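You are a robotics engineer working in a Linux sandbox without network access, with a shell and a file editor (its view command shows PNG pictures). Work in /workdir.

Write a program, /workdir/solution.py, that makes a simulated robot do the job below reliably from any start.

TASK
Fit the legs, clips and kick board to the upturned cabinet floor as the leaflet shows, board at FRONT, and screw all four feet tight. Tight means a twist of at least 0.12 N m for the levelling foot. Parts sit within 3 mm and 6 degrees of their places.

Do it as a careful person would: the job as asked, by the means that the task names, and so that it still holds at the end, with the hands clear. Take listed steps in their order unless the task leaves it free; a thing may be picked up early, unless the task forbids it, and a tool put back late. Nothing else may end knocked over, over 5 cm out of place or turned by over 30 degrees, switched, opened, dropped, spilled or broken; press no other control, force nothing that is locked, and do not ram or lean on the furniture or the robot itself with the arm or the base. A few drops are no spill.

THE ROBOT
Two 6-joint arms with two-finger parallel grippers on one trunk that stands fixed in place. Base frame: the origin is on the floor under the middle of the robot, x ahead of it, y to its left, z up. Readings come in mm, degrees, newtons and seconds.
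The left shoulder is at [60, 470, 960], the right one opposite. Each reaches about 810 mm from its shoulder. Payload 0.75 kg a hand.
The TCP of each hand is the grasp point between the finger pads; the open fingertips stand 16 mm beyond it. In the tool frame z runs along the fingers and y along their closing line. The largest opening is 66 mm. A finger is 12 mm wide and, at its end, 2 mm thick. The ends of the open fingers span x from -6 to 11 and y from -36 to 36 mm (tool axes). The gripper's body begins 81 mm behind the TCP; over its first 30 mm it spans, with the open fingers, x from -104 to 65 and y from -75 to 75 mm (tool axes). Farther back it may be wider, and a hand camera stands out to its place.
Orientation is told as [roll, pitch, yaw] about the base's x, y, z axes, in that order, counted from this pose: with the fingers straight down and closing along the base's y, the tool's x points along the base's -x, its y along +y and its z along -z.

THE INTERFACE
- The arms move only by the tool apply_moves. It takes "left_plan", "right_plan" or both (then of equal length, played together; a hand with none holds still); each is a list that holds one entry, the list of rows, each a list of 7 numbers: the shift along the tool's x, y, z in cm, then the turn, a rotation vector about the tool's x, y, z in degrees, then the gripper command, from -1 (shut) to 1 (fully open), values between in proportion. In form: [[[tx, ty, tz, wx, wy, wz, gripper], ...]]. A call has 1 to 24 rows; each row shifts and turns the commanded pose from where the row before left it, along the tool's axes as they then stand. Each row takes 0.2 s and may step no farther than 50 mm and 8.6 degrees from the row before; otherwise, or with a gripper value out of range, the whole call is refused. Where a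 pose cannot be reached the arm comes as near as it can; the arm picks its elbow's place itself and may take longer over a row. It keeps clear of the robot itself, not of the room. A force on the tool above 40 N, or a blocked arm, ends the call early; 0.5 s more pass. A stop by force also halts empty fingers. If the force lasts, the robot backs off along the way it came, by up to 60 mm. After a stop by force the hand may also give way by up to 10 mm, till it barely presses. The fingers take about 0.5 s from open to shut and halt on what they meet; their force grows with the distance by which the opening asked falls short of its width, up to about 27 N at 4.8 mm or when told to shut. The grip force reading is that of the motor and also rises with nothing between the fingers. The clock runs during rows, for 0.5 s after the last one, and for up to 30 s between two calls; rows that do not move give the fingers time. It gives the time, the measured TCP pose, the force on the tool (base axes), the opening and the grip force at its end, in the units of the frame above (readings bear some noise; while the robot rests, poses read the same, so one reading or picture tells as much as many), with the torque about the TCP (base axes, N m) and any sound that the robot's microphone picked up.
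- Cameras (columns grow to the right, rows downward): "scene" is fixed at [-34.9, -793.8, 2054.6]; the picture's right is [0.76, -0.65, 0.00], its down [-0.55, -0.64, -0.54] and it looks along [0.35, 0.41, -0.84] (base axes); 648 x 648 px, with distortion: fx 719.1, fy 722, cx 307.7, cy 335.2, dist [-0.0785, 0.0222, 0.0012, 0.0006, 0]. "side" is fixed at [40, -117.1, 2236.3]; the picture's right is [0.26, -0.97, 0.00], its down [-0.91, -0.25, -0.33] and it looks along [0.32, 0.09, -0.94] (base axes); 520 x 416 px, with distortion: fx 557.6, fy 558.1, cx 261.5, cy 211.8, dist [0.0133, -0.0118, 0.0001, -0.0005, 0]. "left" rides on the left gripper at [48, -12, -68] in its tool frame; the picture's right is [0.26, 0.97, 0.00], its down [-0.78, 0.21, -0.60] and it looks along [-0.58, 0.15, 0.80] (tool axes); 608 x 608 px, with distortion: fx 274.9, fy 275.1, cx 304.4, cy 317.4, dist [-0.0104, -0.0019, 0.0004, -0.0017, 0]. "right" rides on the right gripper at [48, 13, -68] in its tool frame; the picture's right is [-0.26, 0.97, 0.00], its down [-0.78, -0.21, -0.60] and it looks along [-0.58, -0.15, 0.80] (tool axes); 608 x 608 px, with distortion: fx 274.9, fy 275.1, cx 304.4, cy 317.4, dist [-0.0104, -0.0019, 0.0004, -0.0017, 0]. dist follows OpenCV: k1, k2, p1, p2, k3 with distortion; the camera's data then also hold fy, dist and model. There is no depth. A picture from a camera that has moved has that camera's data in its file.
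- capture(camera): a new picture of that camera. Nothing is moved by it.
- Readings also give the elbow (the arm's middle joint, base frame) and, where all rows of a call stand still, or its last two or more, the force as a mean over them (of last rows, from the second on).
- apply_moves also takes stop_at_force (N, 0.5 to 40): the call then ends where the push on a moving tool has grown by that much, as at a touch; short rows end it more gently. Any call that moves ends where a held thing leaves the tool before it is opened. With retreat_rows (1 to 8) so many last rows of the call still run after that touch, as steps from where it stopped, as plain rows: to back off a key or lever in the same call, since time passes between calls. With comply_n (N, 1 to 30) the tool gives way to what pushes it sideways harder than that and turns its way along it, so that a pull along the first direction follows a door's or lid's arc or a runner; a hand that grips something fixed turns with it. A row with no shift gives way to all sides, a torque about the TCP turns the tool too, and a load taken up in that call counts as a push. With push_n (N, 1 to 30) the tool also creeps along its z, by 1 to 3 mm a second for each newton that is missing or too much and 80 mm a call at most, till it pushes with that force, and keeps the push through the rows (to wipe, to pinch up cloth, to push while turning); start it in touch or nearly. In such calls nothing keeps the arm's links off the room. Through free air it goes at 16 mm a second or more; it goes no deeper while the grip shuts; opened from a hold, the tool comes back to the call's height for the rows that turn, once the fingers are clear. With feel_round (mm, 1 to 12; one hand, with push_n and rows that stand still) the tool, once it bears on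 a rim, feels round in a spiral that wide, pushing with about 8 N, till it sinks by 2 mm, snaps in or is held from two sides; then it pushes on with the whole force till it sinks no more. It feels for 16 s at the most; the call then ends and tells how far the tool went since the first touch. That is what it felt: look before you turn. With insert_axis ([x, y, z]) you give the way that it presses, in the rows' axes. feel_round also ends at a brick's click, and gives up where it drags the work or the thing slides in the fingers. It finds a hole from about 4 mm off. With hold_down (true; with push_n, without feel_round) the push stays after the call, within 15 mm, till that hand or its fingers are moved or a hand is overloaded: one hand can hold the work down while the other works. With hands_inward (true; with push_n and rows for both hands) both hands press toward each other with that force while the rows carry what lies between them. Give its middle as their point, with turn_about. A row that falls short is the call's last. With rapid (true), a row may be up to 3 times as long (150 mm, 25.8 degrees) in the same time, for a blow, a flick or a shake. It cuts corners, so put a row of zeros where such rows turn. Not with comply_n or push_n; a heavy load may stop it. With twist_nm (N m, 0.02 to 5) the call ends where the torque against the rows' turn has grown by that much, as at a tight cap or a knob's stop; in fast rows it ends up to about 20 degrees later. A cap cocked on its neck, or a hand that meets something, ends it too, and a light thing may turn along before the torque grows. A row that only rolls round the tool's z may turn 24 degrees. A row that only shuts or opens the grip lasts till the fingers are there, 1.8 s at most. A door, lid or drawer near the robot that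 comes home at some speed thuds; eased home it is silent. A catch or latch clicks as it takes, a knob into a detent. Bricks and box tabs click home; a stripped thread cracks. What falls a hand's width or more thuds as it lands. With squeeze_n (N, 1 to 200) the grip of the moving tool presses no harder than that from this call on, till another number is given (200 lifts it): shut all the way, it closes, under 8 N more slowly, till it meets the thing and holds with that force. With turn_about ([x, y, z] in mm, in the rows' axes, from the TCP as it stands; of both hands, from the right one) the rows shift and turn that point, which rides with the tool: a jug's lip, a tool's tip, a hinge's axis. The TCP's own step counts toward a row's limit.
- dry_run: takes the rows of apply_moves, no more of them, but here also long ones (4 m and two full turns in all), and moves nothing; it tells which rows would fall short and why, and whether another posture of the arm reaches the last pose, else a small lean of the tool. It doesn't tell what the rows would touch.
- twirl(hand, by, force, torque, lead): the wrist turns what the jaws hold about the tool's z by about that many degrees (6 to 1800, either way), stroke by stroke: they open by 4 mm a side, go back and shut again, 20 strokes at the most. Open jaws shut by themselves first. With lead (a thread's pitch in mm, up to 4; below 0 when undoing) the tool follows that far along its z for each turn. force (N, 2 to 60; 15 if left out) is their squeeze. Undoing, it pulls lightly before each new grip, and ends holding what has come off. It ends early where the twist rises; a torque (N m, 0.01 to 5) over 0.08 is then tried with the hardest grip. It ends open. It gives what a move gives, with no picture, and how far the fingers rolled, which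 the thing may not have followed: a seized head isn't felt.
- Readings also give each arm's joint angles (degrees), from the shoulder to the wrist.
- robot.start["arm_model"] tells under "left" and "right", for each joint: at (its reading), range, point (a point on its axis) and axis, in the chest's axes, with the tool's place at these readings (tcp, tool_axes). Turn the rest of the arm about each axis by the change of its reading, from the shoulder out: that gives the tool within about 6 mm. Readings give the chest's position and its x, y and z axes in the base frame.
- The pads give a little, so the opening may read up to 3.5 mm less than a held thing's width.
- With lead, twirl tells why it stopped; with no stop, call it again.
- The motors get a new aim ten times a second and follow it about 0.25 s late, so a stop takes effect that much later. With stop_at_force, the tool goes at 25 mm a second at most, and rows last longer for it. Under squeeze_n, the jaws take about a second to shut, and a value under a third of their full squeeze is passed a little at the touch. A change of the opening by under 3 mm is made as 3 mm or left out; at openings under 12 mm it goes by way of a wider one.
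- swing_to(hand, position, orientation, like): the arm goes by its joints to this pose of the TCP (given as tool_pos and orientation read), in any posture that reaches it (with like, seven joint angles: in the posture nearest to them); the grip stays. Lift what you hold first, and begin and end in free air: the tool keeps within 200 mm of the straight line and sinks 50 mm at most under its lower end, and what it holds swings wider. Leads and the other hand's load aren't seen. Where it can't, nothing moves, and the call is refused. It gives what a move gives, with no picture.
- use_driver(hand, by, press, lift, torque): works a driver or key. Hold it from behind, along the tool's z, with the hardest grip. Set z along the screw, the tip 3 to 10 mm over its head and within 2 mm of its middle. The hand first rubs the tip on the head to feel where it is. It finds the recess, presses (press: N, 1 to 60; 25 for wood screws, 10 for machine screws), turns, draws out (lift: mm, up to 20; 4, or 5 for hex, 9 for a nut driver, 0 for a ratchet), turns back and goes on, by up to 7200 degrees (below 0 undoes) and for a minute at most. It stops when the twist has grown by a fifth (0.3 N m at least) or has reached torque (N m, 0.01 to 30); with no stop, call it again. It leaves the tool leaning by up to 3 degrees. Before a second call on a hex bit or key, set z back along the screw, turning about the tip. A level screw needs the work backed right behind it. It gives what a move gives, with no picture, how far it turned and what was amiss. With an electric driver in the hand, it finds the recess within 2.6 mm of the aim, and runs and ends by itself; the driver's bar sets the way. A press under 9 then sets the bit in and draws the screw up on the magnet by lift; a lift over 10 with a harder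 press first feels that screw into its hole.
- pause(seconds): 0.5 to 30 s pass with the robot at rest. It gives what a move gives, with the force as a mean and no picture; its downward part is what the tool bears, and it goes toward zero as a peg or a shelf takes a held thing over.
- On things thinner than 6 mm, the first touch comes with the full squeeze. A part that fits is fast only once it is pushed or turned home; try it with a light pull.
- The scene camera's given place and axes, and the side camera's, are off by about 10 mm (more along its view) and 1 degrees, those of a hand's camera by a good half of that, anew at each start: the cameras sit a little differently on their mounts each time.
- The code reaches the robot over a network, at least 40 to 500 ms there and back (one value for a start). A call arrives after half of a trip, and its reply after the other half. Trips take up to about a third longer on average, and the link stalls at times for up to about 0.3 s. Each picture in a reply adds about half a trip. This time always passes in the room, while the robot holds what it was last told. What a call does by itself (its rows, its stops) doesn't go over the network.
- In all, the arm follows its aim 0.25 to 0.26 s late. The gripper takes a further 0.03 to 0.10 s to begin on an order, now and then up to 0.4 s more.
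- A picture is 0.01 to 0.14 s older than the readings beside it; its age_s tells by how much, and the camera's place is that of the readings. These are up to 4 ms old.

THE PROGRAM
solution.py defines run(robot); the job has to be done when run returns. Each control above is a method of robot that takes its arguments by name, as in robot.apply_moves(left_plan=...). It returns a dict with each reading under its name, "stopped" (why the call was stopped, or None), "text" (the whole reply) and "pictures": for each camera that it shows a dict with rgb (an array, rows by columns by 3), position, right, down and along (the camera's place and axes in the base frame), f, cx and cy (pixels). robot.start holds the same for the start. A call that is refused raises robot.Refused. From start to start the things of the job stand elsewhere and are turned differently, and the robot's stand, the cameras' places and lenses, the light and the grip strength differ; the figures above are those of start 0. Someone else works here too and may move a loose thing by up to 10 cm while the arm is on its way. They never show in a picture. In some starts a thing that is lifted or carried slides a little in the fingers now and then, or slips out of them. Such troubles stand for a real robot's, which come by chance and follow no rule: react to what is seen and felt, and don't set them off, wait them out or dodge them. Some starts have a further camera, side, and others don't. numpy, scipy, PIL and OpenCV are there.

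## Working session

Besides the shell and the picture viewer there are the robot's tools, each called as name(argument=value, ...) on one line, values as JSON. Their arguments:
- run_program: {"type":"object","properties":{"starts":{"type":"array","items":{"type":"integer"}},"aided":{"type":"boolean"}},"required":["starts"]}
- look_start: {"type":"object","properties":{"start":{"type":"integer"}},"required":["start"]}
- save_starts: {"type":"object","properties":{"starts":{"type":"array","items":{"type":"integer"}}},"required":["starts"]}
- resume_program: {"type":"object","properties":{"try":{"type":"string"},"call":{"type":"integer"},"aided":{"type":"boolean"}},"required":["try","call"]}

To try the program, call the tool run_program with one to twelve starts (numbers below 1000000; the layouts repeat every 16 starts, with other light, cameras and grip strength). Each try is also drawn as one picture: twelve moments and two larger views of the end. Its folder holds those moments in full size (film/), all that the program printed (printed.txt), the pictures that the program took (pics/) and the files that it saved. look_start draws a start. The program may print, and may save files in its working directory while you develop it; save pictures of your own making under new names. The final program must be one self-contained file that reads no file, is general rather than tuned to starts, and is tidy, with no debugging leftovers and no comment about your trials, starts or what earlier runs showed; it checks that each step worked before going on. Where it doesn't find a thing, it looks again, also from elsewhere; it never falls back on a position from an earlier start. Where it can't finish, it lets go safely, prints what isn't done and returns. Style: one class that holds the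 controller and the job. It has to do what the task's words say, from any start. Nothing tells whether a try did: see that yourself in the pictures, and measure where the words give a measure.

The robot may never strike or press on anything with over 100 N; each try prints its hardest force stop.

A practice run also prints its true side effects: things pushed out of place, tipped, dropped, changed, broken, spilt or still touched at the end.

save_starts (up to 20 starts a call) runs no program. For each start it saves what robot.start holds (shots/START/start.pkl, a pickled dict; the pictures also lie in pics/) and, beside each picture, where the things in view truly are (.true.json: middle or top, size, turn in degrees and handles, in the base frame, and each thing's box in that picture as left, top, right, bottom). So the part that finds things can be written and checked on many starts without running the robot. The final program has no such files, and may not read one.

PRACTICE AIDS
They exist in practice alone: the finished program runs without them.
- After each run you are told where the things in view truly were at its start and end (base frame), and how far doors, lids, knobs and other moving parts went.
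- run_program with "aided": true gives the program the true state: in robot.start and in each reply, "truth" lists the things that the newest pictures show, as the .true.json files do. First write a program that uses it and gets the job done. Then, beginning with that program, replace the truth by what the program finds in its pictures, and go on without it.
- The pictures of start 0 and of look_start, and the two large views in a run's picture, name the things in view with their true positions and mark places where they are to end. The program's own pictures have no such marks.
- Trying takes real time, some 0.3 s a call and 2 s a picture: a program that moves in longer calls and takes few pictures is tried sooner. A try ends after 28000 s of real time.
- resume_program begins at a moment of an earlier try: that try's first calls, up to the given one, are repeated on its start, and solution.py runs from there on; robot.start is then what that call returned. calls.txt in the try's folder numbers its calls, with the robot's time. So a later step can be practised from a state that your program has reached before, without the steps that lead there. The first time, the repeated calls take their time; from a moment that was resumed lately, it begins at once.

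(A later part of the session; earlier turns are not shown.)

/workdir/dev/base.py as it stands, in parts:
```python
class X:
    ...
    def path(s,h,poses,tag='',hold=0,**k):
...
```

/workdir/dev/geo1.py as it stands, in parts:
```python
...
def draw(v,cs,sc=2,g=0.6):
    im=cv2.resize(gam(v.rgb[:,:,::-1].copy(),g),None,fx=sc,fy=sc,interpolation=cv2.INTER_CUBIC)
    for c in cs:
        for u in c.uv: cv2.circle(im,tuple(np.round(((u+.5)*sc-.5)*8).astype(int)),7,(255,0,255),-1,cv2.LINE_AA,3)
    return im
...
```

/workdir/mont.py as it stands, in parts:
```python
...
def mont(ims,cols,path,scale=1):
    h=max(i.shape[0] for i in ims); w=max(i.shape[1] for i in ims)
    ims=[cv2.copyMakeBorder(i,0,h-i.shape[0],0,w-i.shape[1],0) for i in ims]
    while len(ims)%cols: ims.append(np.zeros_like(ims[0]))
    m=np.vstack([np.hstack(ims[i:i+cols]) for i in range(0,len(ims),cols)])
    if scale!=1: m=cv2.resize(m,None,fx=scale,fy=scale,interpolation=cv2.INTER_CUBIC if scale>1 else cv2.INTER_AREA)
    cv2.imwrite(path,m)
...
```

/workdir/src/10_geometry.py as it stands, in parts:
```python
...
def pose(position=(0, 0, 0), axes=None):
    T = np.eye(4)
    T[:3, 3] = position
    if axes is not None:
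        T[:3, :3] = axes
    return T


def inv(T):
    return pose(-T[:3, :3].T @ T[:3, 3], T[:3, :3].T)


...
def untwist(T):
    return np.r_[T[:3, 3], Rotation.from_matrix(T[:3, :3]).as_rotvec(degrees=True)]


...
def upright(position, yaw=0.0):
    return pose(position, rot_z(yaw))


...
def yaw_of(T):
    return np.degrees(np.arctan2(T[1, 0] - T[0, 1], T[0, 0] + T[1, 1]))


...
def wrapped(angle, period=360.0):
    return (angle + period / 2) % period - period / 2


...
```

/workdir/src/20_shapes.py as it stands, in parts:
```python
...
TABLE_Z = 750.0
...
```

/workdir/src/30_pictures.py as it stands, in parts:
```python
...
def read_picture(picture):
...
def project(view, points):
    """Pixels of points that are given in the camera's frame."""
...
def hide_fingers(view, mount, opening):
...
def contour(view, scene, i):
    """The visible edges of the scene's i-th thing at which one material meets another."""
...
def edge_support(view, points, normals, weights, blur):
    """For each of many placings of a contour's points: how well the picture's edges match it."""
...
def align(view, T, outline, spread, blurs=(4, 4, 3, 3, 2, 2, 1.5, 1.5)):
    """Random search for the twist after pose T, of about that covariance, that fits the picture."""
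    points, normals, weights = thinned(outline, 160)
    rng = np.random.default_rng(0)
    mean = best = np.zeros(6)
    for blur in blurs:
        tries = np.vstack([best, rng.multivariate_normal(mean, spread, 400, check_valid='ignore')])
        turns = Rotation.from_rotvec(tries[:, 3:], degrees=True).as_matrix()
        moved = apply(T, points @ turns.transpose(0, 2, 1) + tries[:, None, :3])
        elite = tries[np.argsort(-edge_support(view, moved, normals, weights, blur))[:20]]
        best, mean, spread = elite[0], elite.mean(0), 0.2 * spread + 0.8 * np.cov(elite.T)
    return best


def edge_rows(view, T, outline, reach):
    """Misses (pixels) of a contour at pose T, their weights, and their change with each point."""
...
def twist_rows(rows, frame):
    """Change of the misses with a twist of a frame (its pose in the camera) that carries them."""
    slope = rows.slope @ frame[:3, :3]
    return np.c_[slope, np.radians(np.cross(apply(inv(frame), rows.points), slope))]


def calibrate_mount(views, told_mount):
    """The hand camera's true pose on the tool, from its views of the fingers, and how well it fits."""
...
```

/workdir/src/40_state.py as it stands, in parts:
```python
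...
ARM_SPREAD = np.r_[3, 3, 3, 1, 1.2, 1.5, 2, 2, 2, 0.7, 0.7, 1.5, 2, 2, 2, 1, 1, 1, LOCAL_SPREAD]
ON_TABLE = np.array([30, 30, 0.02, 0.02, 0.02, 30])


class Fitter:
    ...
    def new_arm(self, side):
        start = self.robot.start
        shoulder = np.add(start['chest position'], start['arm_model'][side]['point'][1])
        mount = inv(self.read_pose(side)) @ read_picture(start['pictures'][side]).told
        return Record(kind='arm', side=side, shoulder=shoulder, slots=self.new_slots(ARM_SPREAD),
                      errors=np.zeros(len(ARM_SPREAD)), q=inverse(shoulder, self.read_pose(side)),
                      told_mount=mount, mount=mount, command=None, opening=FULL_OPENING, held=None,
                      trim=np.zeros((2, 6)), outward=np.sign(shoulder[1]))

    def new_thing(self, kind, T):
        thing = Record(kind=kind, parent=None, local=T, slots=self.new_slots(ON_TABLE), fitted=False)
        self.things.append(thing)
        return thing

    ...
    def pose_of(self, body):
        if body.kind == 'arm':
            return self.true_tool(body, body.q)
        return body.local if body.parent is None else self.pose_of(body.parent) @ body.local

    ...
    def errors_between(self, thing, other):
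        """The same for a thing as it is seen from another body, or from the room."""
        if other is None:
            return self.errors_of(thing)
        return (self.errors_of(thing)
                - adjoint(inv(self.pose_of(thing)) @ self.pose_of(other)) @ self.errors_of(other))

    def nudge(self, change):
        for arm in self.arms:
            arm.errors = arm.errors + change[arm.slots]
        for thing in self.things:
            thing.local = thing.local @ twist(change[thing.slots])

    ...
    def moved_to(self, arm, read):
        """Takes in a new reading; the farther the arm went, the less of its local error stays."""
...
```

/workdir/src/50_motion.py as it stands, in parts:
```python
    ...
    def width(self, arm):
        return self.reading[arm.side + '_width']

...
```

```bash
cd /workdir && cat > src/60_seeing.py <<'E'
    # ------------------------------------------------------------ seeing

    def capture(self, arm):
        view = read_picture(self.robot.capture(camera=arm.side)['pictures'][arm.side])
        view.read, view.opening = view.told @ inv(arm.told_mount), self.width(arm)
        return view

    def camera(self, arm):
        return self.pose_of(arm) @ arm.mount

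    def scene(self, arm):
        back = inv(self.camera(arm))
        return ([(thing.kind, back @ self.pose_of(thing)) for thing in self.things]
                + [('table', back @ pose((0, 0, TABLE_Z)))])

    def open_view(self, arm, view):
        self.moved_to(arm, view.read)
        hide_fingers(view, arm.mount, view.opening)

    def correct(self, arm, view, chosen):
        """Moves all poses until the outlines of the chosen things fit; gives the new covariance."""
        size = len(self.covariance)
        errors = {i: self.errors_between(self.things[i], arm) for i in chosen}
        change, spread, scene = np.zeros(size), self.covariance, self.scene(arm)
        for i in chosen:
            T, E = scene[i][1], errors[i]
            outline = contour(view, scene, i)
            if len(outline.points) < FEW_POINTS:
                continue
            J, S = twist_rows(edge_rows(view, T, outline, 1), T), E @ spread @ E.T
            if np.mean((J @ S * J).sum(1)) > 1.5 ** 2:
                step, support = align(view, T, outline, 2 * S)
                if support > 0.25:
                    A = 30 * J.T @ J / len(J)
                    gain = spread @ E.T @ np.linalg.solve(np.eye(6) + A @ S, A)
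                    self.nudge(gain @ step)
                    change, spread, scene = change + gain @ step, spread - gain @ E @ spread, self.scene(arm)
        shares = {}
        for reach in (4, 4, 3, 2.5, 2, 2):
            scene = self.scene(arm)
            if reach in (4, 2.5):
                outlines = {i: contour(view, scene, i) for i in chosen}
            information, pull, shares = np.zeros((size, size)), np.zeros(size), {}
            for i, outline in outlines.items():
                if len(outline.points) >= FEW_POINTS:
                    T, E = scene[i][1], errors[i]
                    rows = edge_rows(view, T, outline, reach)
                    J = twist_rows(rows, T)
                    weighted = J.T * rows.weight * EDGE_WEIGHT
                    limit = np.linalg.inv(np.eye(6) + weighted @ J * SHAPE_SPREAD ** 2)
                    information += E.T @ limit @ weighted @ J @ E
                    pull -= E.T @ limit @ weighted @ rows.miss
                    shares[i] = rows.share, len(J)
            spread = np.linalg.solve(np.eye(size) + self.covariance @ information, self.covariance)
            step = spread @ (pull + information @ change) - change
            self.nudge(step)
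            change += step
        return (spread + spread.T) / 2, shares

    def fit(self, arm, view):
        """Corrects the filter by a picture, and marks each thing as seen, missed or out of sight."""
        errors, poses = [a.errors for a in self.arms], [thing.local for thing in self.things]
        chosen, missed = list(range(len(self.things))), []
        while True:
            spread, shares = self.correct(arm, view, chosen)
            poor = [i for i, (share, _) in shares.items() if share < POOR_FIT]
            if not poor:
                break
            missed, chosen = missed + poor, [i for i in shares if i not in poor]
            for a, e in zip(self.arms, errors):
                a.errors = e
            for thing, T in zip(self.things, poses):
                thing.local = T
        self.covariance = spread
        for i, thing in enumerate(self.things):
            thing.seen, thing.missed = i in shares, i in missed
        return shares

E
python3 - <<'E'
s=open('/workdir/src/30_pictures.py').read()
s=s.replace('''        elite = tries[np.argsort(-edge_support(view, moved, normals, weights, blur))[:20]]
        best, mean, spread = elite[0], elite.mean(0), 0.2 * spread + 0.8 * np.cov(elite.T)
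    return best
''','''        support = edge_support(view, moved, normals, weights, blur)
        elite = tries[np.argsort(-support)[:20]]
        best, mean, spread = elite[0], elite.mean(0), 0.2 * spread + 0.8 * np.cov(elite.T)
    return best, support.max()
''')
open('/workdir/src/30_pictures.py','w').write(s)
s=open('/workdir/src/40_state.py').read()
s=s.replace('''ON_TABLE = np.array([30, 30, 0.02, 0.02, 0.02, 30])
''','''ON_TABLE = np.array([10, 10, 0.02, 0.02, 0.02, 10])

# How far one picture is trusted: the weight of an edge point, the least error that it leaves in
# a thing's pose, the fewest points that count and the least share of them that must fit.
EDGE_WEIGHT = 1.0
SHAPE_SPREAD = np.array([0.15, 0.15, 0.25, 0.15, 0.15, 0.15])
FEW_POINTS, POOR_FIT = 20, 0.3
''')
open('/workdir/src/40_state.py','w').write(s)
E
cat > dev/off.py <<'E'
"""Offline helpers: load the program and a recorded run."""
import glob, pickle, sys, time, os
import numpy as np, cv2
sys.path.insert(0, '/workdir')
from mont import mont, gam, plot
for f in sorted(glob.glob('/workdir/src/*.py')): pass
exec(compile(''.join(open(f).read() for f in sorted(glob.glob('/workdir/src/*.py'))), 'src', 'exec'))
exec(open('/workdir/dev/draw.py').read())
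np.set_printoptions(precision=2, suppress=True, linewidth=200)

def load(run):
    L = pickle.load(open(run + '/log.pkl', 'rb'))
    files = sorted(glob.glob(run + '/pics/*.png'))
    for n, e in enumerate(L):
        for c, p in e.get('reply', {}).get('pictures', {}).items():
            if c in ('left', 'right'):
                p['rgb'] = cv2.imread(f'{run}/pics/{n:03d}_{c}.png')[..., ::-1].copy()
    return L

class Fake:
    class Refused(Exception): pass
    def __init__(s, L): s.L = L; s.start = L[0]['reply']; s.n = 0
    def __getattr__(s, name):
        def call(**k):
            s.n += 1; e = s.L[s.n]; assert e['name'] == name, (s.n, name, e['name'])
            if 'refused' in e: raise s.Refused(e['refused'])
            return e['reply']
        return call

def views_of(f, L):
    out = {a.side: [] for a in f.arms}
    for n, e in enumerate(L):
        if e['name'] == 'capture':
            arm = f.arms[e['args']['camera'] == 'right']; f.robot.n = n - 1
            v = f.capture(arm); v.n = n; out[arm.side].append(v)
        elif 'reply' in e: f.reading = e['reply']
    return out
E
cat > dev/draw.py <<'E'
NAMES = {'cabinet floor panel': 'panel', 'cabinet leg': 'leg', 'kick board clip': 'clip', 'oak kick board': 'board', 'levelling foot': 'foot', 'board rest': 'rest'}
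MIDDLE = dict(panel=(0, 0, 19), leg=(0, 0, 43), clip=(-11.75, 0, 7), board=(0, 0, 46), foot=(0, 0, 18), rest=(-7.5, 0, 13))
def true_things(truth):
    out = []
    for t in truth:
        k = NAMES.get(t['name'])
        if k: out.append((k, upright(t['centre'], t['yaw'] + 90) @ pose(-np.array(MIDDLE[k])), t.get('tilt', 0)))
    return out
def drawn(f, arm, view, scale=2, text=''):
    im = (255 * (view.image[..., ::-1] / 255.) ** 0.7).astype(np.uint8)
    im = cv2.resize(im, None, fx=scale, fy=scale, interpolation=cv2.INTER_CUBIC)
    scene = f.scene(arm)
    P = lambda p: tuple(np.round(((p + 0.5) * scale - 0.5) * 8).astype(int).tolist())
    for i in range(len(f.things)):
        o = contour(view, scene, i)
        if len(o.points) < 3: continue
        r = edge_rows(view, scene[i][1], o, 2); px = project(view, r.points)
        for p, w, m in zip(px, r.weight, r.miss):
            cv2.circle(im, P(p), 6, (0, 255, 0) if w > 0.1 and abs(m) < 1.2 else (0, 0, 255), -1, cv2.LINE_AA, 3)
    cv2.putText(im, text, (5, 22), 0, 0.7, (0, 255, 255), 2)
    return im
E
cat > dev/t1.py <<'E'
exec(open('/workdir/dev/off.py').read())
ims=[]
for run in sys.argv[1:]:
    L=load(run); f=Fitter(Fake(L)); V=views_of(f,L)
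    tt=true_things(L[0]['reply']['truth']); tt.sort(key=lambda t:['panel','board','rest','leg','foot','clip'].index(t[0]))
    for k,T,_ in tt: f.new_thing(k,T)
    for arm in f.arms:
        t=time.time(); arm.mount,sh=calibrate_mount(V[arm.side],arm.told_mount); print(run,arm.side,'mount',untwist(inv(arm.told_mount)@arm.mount),round(sh,2),round(time.time()-t,2))
        for v in V[arm.side]:
            t=time.time(); f.open_view(arm,v); T0=f.pose_of(arm); s=f.fit(arm,v)
            print(' ',v.n,f'{time.time()-t:.1f}s',untwist(inv(T0)@f.pose_of(arm)),' '.join(f'{f.things[i].kind[0]}{a:.2f}/{b}' for i,(a,b) in s.items()),'missed',[t.kind for t in f.things if t.missed])
            ims.append(drawn(f,arm,v,1,f'{run[-7:]} {v.n}'))
        print('  errors',arm.errors)
    for th,(k,T,_) in zip(f.things,tt): print('   ',k,untwist(T@inv(pose(T[:3,3]))  )[:0],(th.local[:3,3]-T[:3,3]),round(wrapped(yaw_of(th.local)-yaw_of(T),90),1),end=';')
    print()
mont(ims[:20],5,'v/a.png',0.65)
E
python3 dev/t1.py runs/006_start0 runs/006_start4
```

```text
[ WARN:0@0.204] global loadsave.cpp:275 findDecoder imread_('runs/006_start0/pics/006_left.png'): can't open/read file: check file path/integrity
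Traceback (most recent call last):
  File "/workdir/dev/t1.py", line 4, in <module>
    L=load(run); f=Fitter(Fake(L)); V=views_of(f,L)
  File "<string>", line 17, in load
TypeError: 'NoneType' object is not subscriptable
```

```bash
cd /workdir && ls runs/006_start0/pics | grep png | tr '\n' ' '; grep -n capture runs/006_start0/calls.txt; head -8 runs/006_start0/calls.txt; python3 -c "
import pickle
L=pickle.load(open('runs/006_start0/log.pkl','rb'))
print([(n,e['name']) for n,e in enumerate(L)][:12])"
```

```text
000_left.png 000_right.png 000_scene.png 000_side.png 008_left.png 010_left.png 012_left.png 015_left.png 017_left.png 044_right.png 047_right.png 049_right.png 051_right.png 054_right.png 6:6 11.7 s capture
8:8 13.7 s capture
10:10 15.5 s capture
12:12 17.8 s capture
14:14 20.2 s capture
35:35 54.2 s capture
37:37 56.3 s capture
39:39 58.1 s capture
41:41 60.3 s capture
43:43 62.7 s capture
1 0.8 s swing_to
2 4.5 s apply_moves
3 5.3 s swing_to
4 8.3 s apply_moves
5 11.6 s apply_moves
6 11.7 s capture
7 13.6 s apply_moves
8 13.7 s capture
[(0, 'start'), (1, 'swing_to'), (2, 'apply_moves'), (3, 'swing_to'), (4, 'apply_moves'), (5, 'apply_moves'), (6, 'capture'), (7, 'apply_moves'), (8, 'capture'), (9, 'apply_moves'), (10, 'capture'), (11, 'apply_moves')]
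```

```bash
cd /workdir && python3 - <<'E'
s=open('dev/off.py').read()
s=s.replace("""    files = sorted(glob.glob(run + '/pics/*.png'))
""","""    files = {c: sorted(glob.glob(run + f'/pics/*_{c}.png'), key=lambda f: int(os.path.basename(f).split('_')[0])) for c in ('left', 'right')}
""").replace("""p['rgb'] = cv2.imread(f'{run}/pics/{n:03d}_{c}.png')[..., ::-1].copy()""","""p['file'] = files[c].pop(0); p['rgb'] = cv2.imread(p['file'])[..., ::-1].copy()""")
open('dev/off.py','w').write(s)
E
python3 dev/t1.py runs/006_start0 runs/006_start4
```

```text
runs/006_start0 left mount [-1.27 -6.31  0.73  0.34  0.18 -0.48] 0.87 0.34
  6 0.7s [-0.06 -2.38 -2.3   1.62 -0.33 -0.66] p0.82/312 b0.59/273 r0.78/103 l0.96/67 l0.85/34 c0.73/124 c0.65/57 missed []
  8 0.4s [-1.02  0.42  0.55 -0.04  0.07 -0.24] p0.80/126 b0.76/104 r0.56/112 c0.81/122 c0.59/126 missed []
  10 0.4s [ 0.12 -0.3   1.2  -0.12 -0.05  0.  ] p0.76/269 b0.33/196 r0.72/104 c0.82/127 c0.76/70 missed []
  12 0.4s [ 0.54 -0.8  -0.2   0.15 -0.15  0.07] p0.89/136 b0.39/257 r0.54/74 c0.57/94 c0.51/96 missed []
  14 0.4s [-0.29  0.37  0.37 -0.06 -0.06  0.04] b0.76/38 r0.53/68 c0.57/142 c0.66/136 missed []
  errors [-1.    1.02  0.13  0.16  0.09 -0.26 -1.11 -0.74 -0.49  0.04 -0.07 -0.36 -0.01  0.24 -0.56  0.19  0.09 -0.13  0.06  0.12  0.17 -0.05 -0.05  0.  ]
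runs/006_start0 right mount [ 2.09  3.15  0.72 -0.03  0.07 -0.2 ] 0.9 0.33
  35 0.6s [-1.38  3.04 -4.62 -1.14 -0.55 -0.41] p0.68/431 b0.69/35 l0.88/58 l0.92/85 l0.85/82 l0.93/107 f0.42/40 f0.68/31 f0.45/53 missed []
  37 0.9s [ 0.1  -2.54  0.79  0.18 -0.26 -0.27] p0.89/183 l0.96/67 l0.97/58 l0.76/80 l0.94/87 f0.42/76 f0.71/79 f0.41/93 missed ['foot']
  39 0.8s [-0.67 -0.02  1.52  0.05  0.16 -0.06] p0.79/340 l0.93/46 l0.83/63 l0.87/84 f0.59/70 f0.51/51 f0.34/88 missed ['foot']
  41 0.9s [ 1.86  0.09  0.36 -0.03  0.11  0.18] p0.74/247 l0.74/94 l0.83/95 l0.65/124 l0.78/109 f0.31/35 f0.31/89 missed ['foot', 'foot']
  43 0.6s [-1.22 -1.74  1.25  0.03 -0.1  -0.11] p0.79/42 l0.76/82 l0.92/51 f0.37/49 f0.63/65 f0.40/87 missed ['foot']
  errors [-1.4  -0.26  0.9  -0.23 -0.1  -0.01  0.62 -1.11 -0.71  0.15 -0.16  0.09 -0.2  -0.57 -1.18 -0.08  0.27 -0.16 -0.26 -0.8   0.62  0.03 -0.05 -0.02]
    panel [] [ 2.58 -0.34 -0.  ] 0.3;    board [] [ 1.42 -1.09  0.  ] -0.2;    rest [] [ 1.02 -0.81  0.  ] -0.2;    leg [] [ 2.34 -1.31  0.  ] -0.0;    leg [] [ 2.18 -1.41  0.  ] 1.1;    leg [] [ 3.47 -1.71 -0.  ] 0.7;    leg [] [ 2.67 -1.64 -0.  ] 0.6;    foot [] [ 3.49 -1.59  0.  ] 0.1;    foot [] [ 3.28 -1.9   0.  ] 0.0;    foot [] [ 3.15 -1.35 -0.  ] 0.1;    foot [] [ 3.99 -2.26 -0.  ] -0.3;    clip [] [ 1.31 -0.2  -0.  ] 0.1;    clip [] [2.06 0.68 0.  ] -0.2;
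runs/006_start4 left mount [-2.26  0.44  7.74  0.04  0.29 -0.42] 0.86 0.25
  6 0.6s [ 0.1   3.89  0.25 -1.98  0.71  1.39] p0.84/340 b0.52/272 r0.72/95 f0.84/99 c0.80/125 c0.83/30 missed []
  8 0.4s [-0.1   0.23  0.08  0.06 -0.03  0.03] p0.55/121 b0.67/145 r0.46/104 c0.71/136 c0.55/127 missed []
  10 0.6s [-0.22 -0.54 -0.1  -0.05  0.17 -0.06] p0.81/212 r0.69/109 c0.66/98 c0.74/73 missed ['board']
  12 0.6s [-0.33  0.47  0.81 -0.15 -0.19  0.19] p0.75/150 r0.33/83 c0.75/128 c0.53/101 missed ['board']
  14 0.3s [ 0.27 -0.42 -0.29 -0.03  0.06  0.08] b0.91/35 r0.51/63 c0.64/138 missed []
  errors [ 1.15 -0.71 -0.14 -0.29  0.   -0.05  1.62  1.28  0.89  0.05 -0.05 -0.1  -0.36 -0.    0.11 -0.03  0.14  0.22  0.01 -0.19 -0.11 -0.03  0.03  0.1 ]
runs/006_start4 right mount [ 1.49 -2.75  7.85 -0.23 -0.15 -0.26] 0.87 0.24
  35 0.7s [-1.53 -2.24 -1.37  2.76  0.47  1.54] p0.84/389 l0.93/73 l0.95/100 l0.88/96 l0.96/107 f0.56/70 f0.80/45 f0.69/95 f0.87/31 missed []
  37 0.4s [-0.54 -0.21  0.58  0.04 -0.19 -0.04] p0.93/120 l0.97/63 l1.00/59 l0.90/60 l0.89/85 f0.85/47 f0.66/67 f0.42/95 f0.69/91 missed []
  39 0.5s [ 0.1   0.86  0.21 -0.05  0.1   0.09] p0.77/197 l1.00/47 l0.78/63 l0.97/66 l0.97/91 f0.70/67 f0.61/71 f0.55/92 f0.72/90 missed []
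  41 0.5s [ 0.53 -0.75  0.53  0.1  -0.12 -0.07] p0.82/152 l0.86/98 l0.85/109 l0.93/95 l0.82/131 f0.78/37 f0.55/42 f0.38/100 f0.84/100 missed []
  43 0.4s [-0.67  0.26  1.04  0.01 -0.13  0.  ] p0.90/31 l0.68/72 l0.92/50 f0.62/48 f0.67/63 f0.52/54 f0.69/86 missed []
  errors [ 1.31  0.58  0.4   0.66  0.19 -0.22 -2.07  1.05  1.77  0.06 -0.14  0.27 -1.03  0.36 -0.14  0.46  0.17  0.44 -0.21  0.17  0.63  0.01 -0.1  -0.  ]
    panel [] [-1.82  0.1  -0.  ] 0.3;    board [] [-1.8  -0.86  0.  ] 0.3;    rest [] [-2.97  0.36  0.  ] 0.1;    leg [] [-1.13  0.17  0.  ] 1.0;    leg [] [-1.06 -0.15 -0.  ] 0.1;    leg [] [-1.5  -0.61 -0.  ] -1.0;    leg [] [-1.22  0.01 -0.  ] 2.4;    foot [] [-0.93 -0.59  0.  ] -0.2;    foot [] [-0.96 -0.44  0.  ] -0.2;    foot [] [-1.25 -0.11 -0.  ] -0.2;    foot [] [-1.59  0.08 -0.  ] 0.0;    clip [] [-3.23  0.61  0.  ] 0.5;    clip [] [-2.3   0.52  0.  ] -0.6;
```

View /workdir/v/a.png

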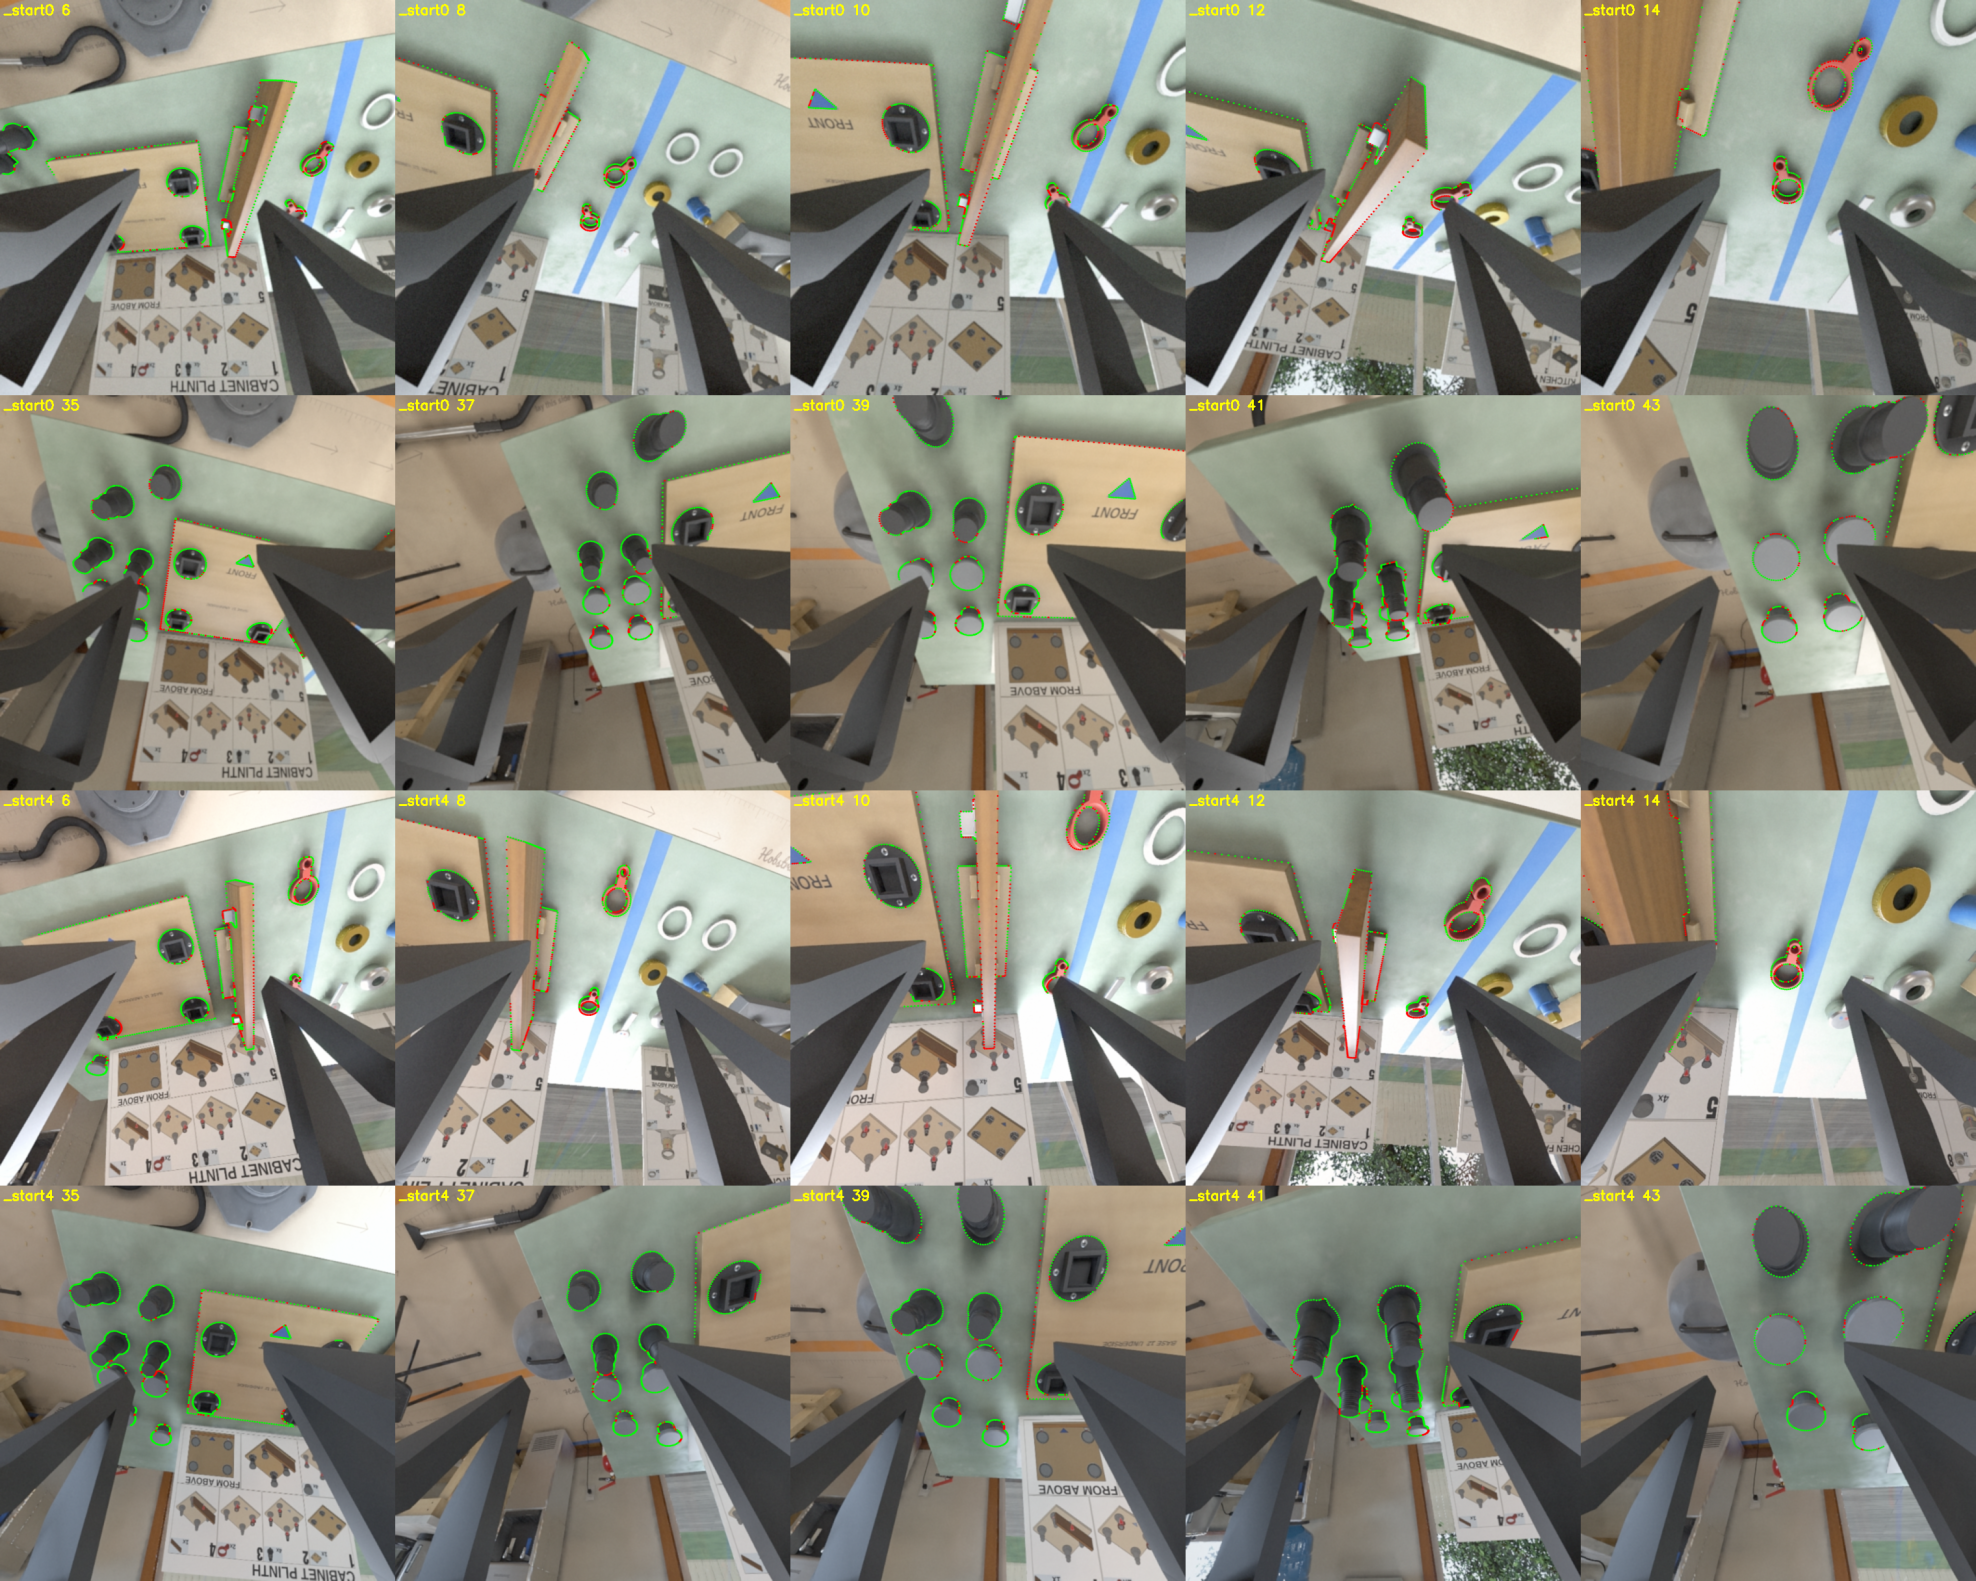

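```bash
cd /workdir && cat > dev/t2.py <<'E'
exec(open('/workdir/dev/off.py').read())
ims=[]
want={('runs/006_start0',39):[(200,30),(100,230)],('runs/006_start0',43):[(220,170)],('runs/006_start0',14):[(280,30)],('runs/006_start4',10):[(200,130)],('runs/006_start0',12):[(220,120)]}
for run in ('runs/006_start0','runs/006_start4'):
    L=load(run); f=Fitter(Fake(L)); V=views_of(f,L)
    tt=true_things(L[0]['reply']['truth']); tt.sort(key=lambda t:['panel','board','rest','leg','foot','clip'].index(t[0]))
    for k,T,_ in tt: f.new_thing(k,T)
    for arm in f.arms:
        arm.mount,sh=calibrate_mount(V[arm.side],arm.told_mount)
        for v in V[arm.side]:
            f.open_view(arm,v); s=f.fit(arm,v)
            for x,y in want.get((run,v.n),[]):
                ims.append(drawn(f,arm,v,3)[3*y:3*y+640,3*x:3*x+640])
mont(ims,3,'v/a.png')
E
python3 dev/t2.py
```

```text
(no output)
```

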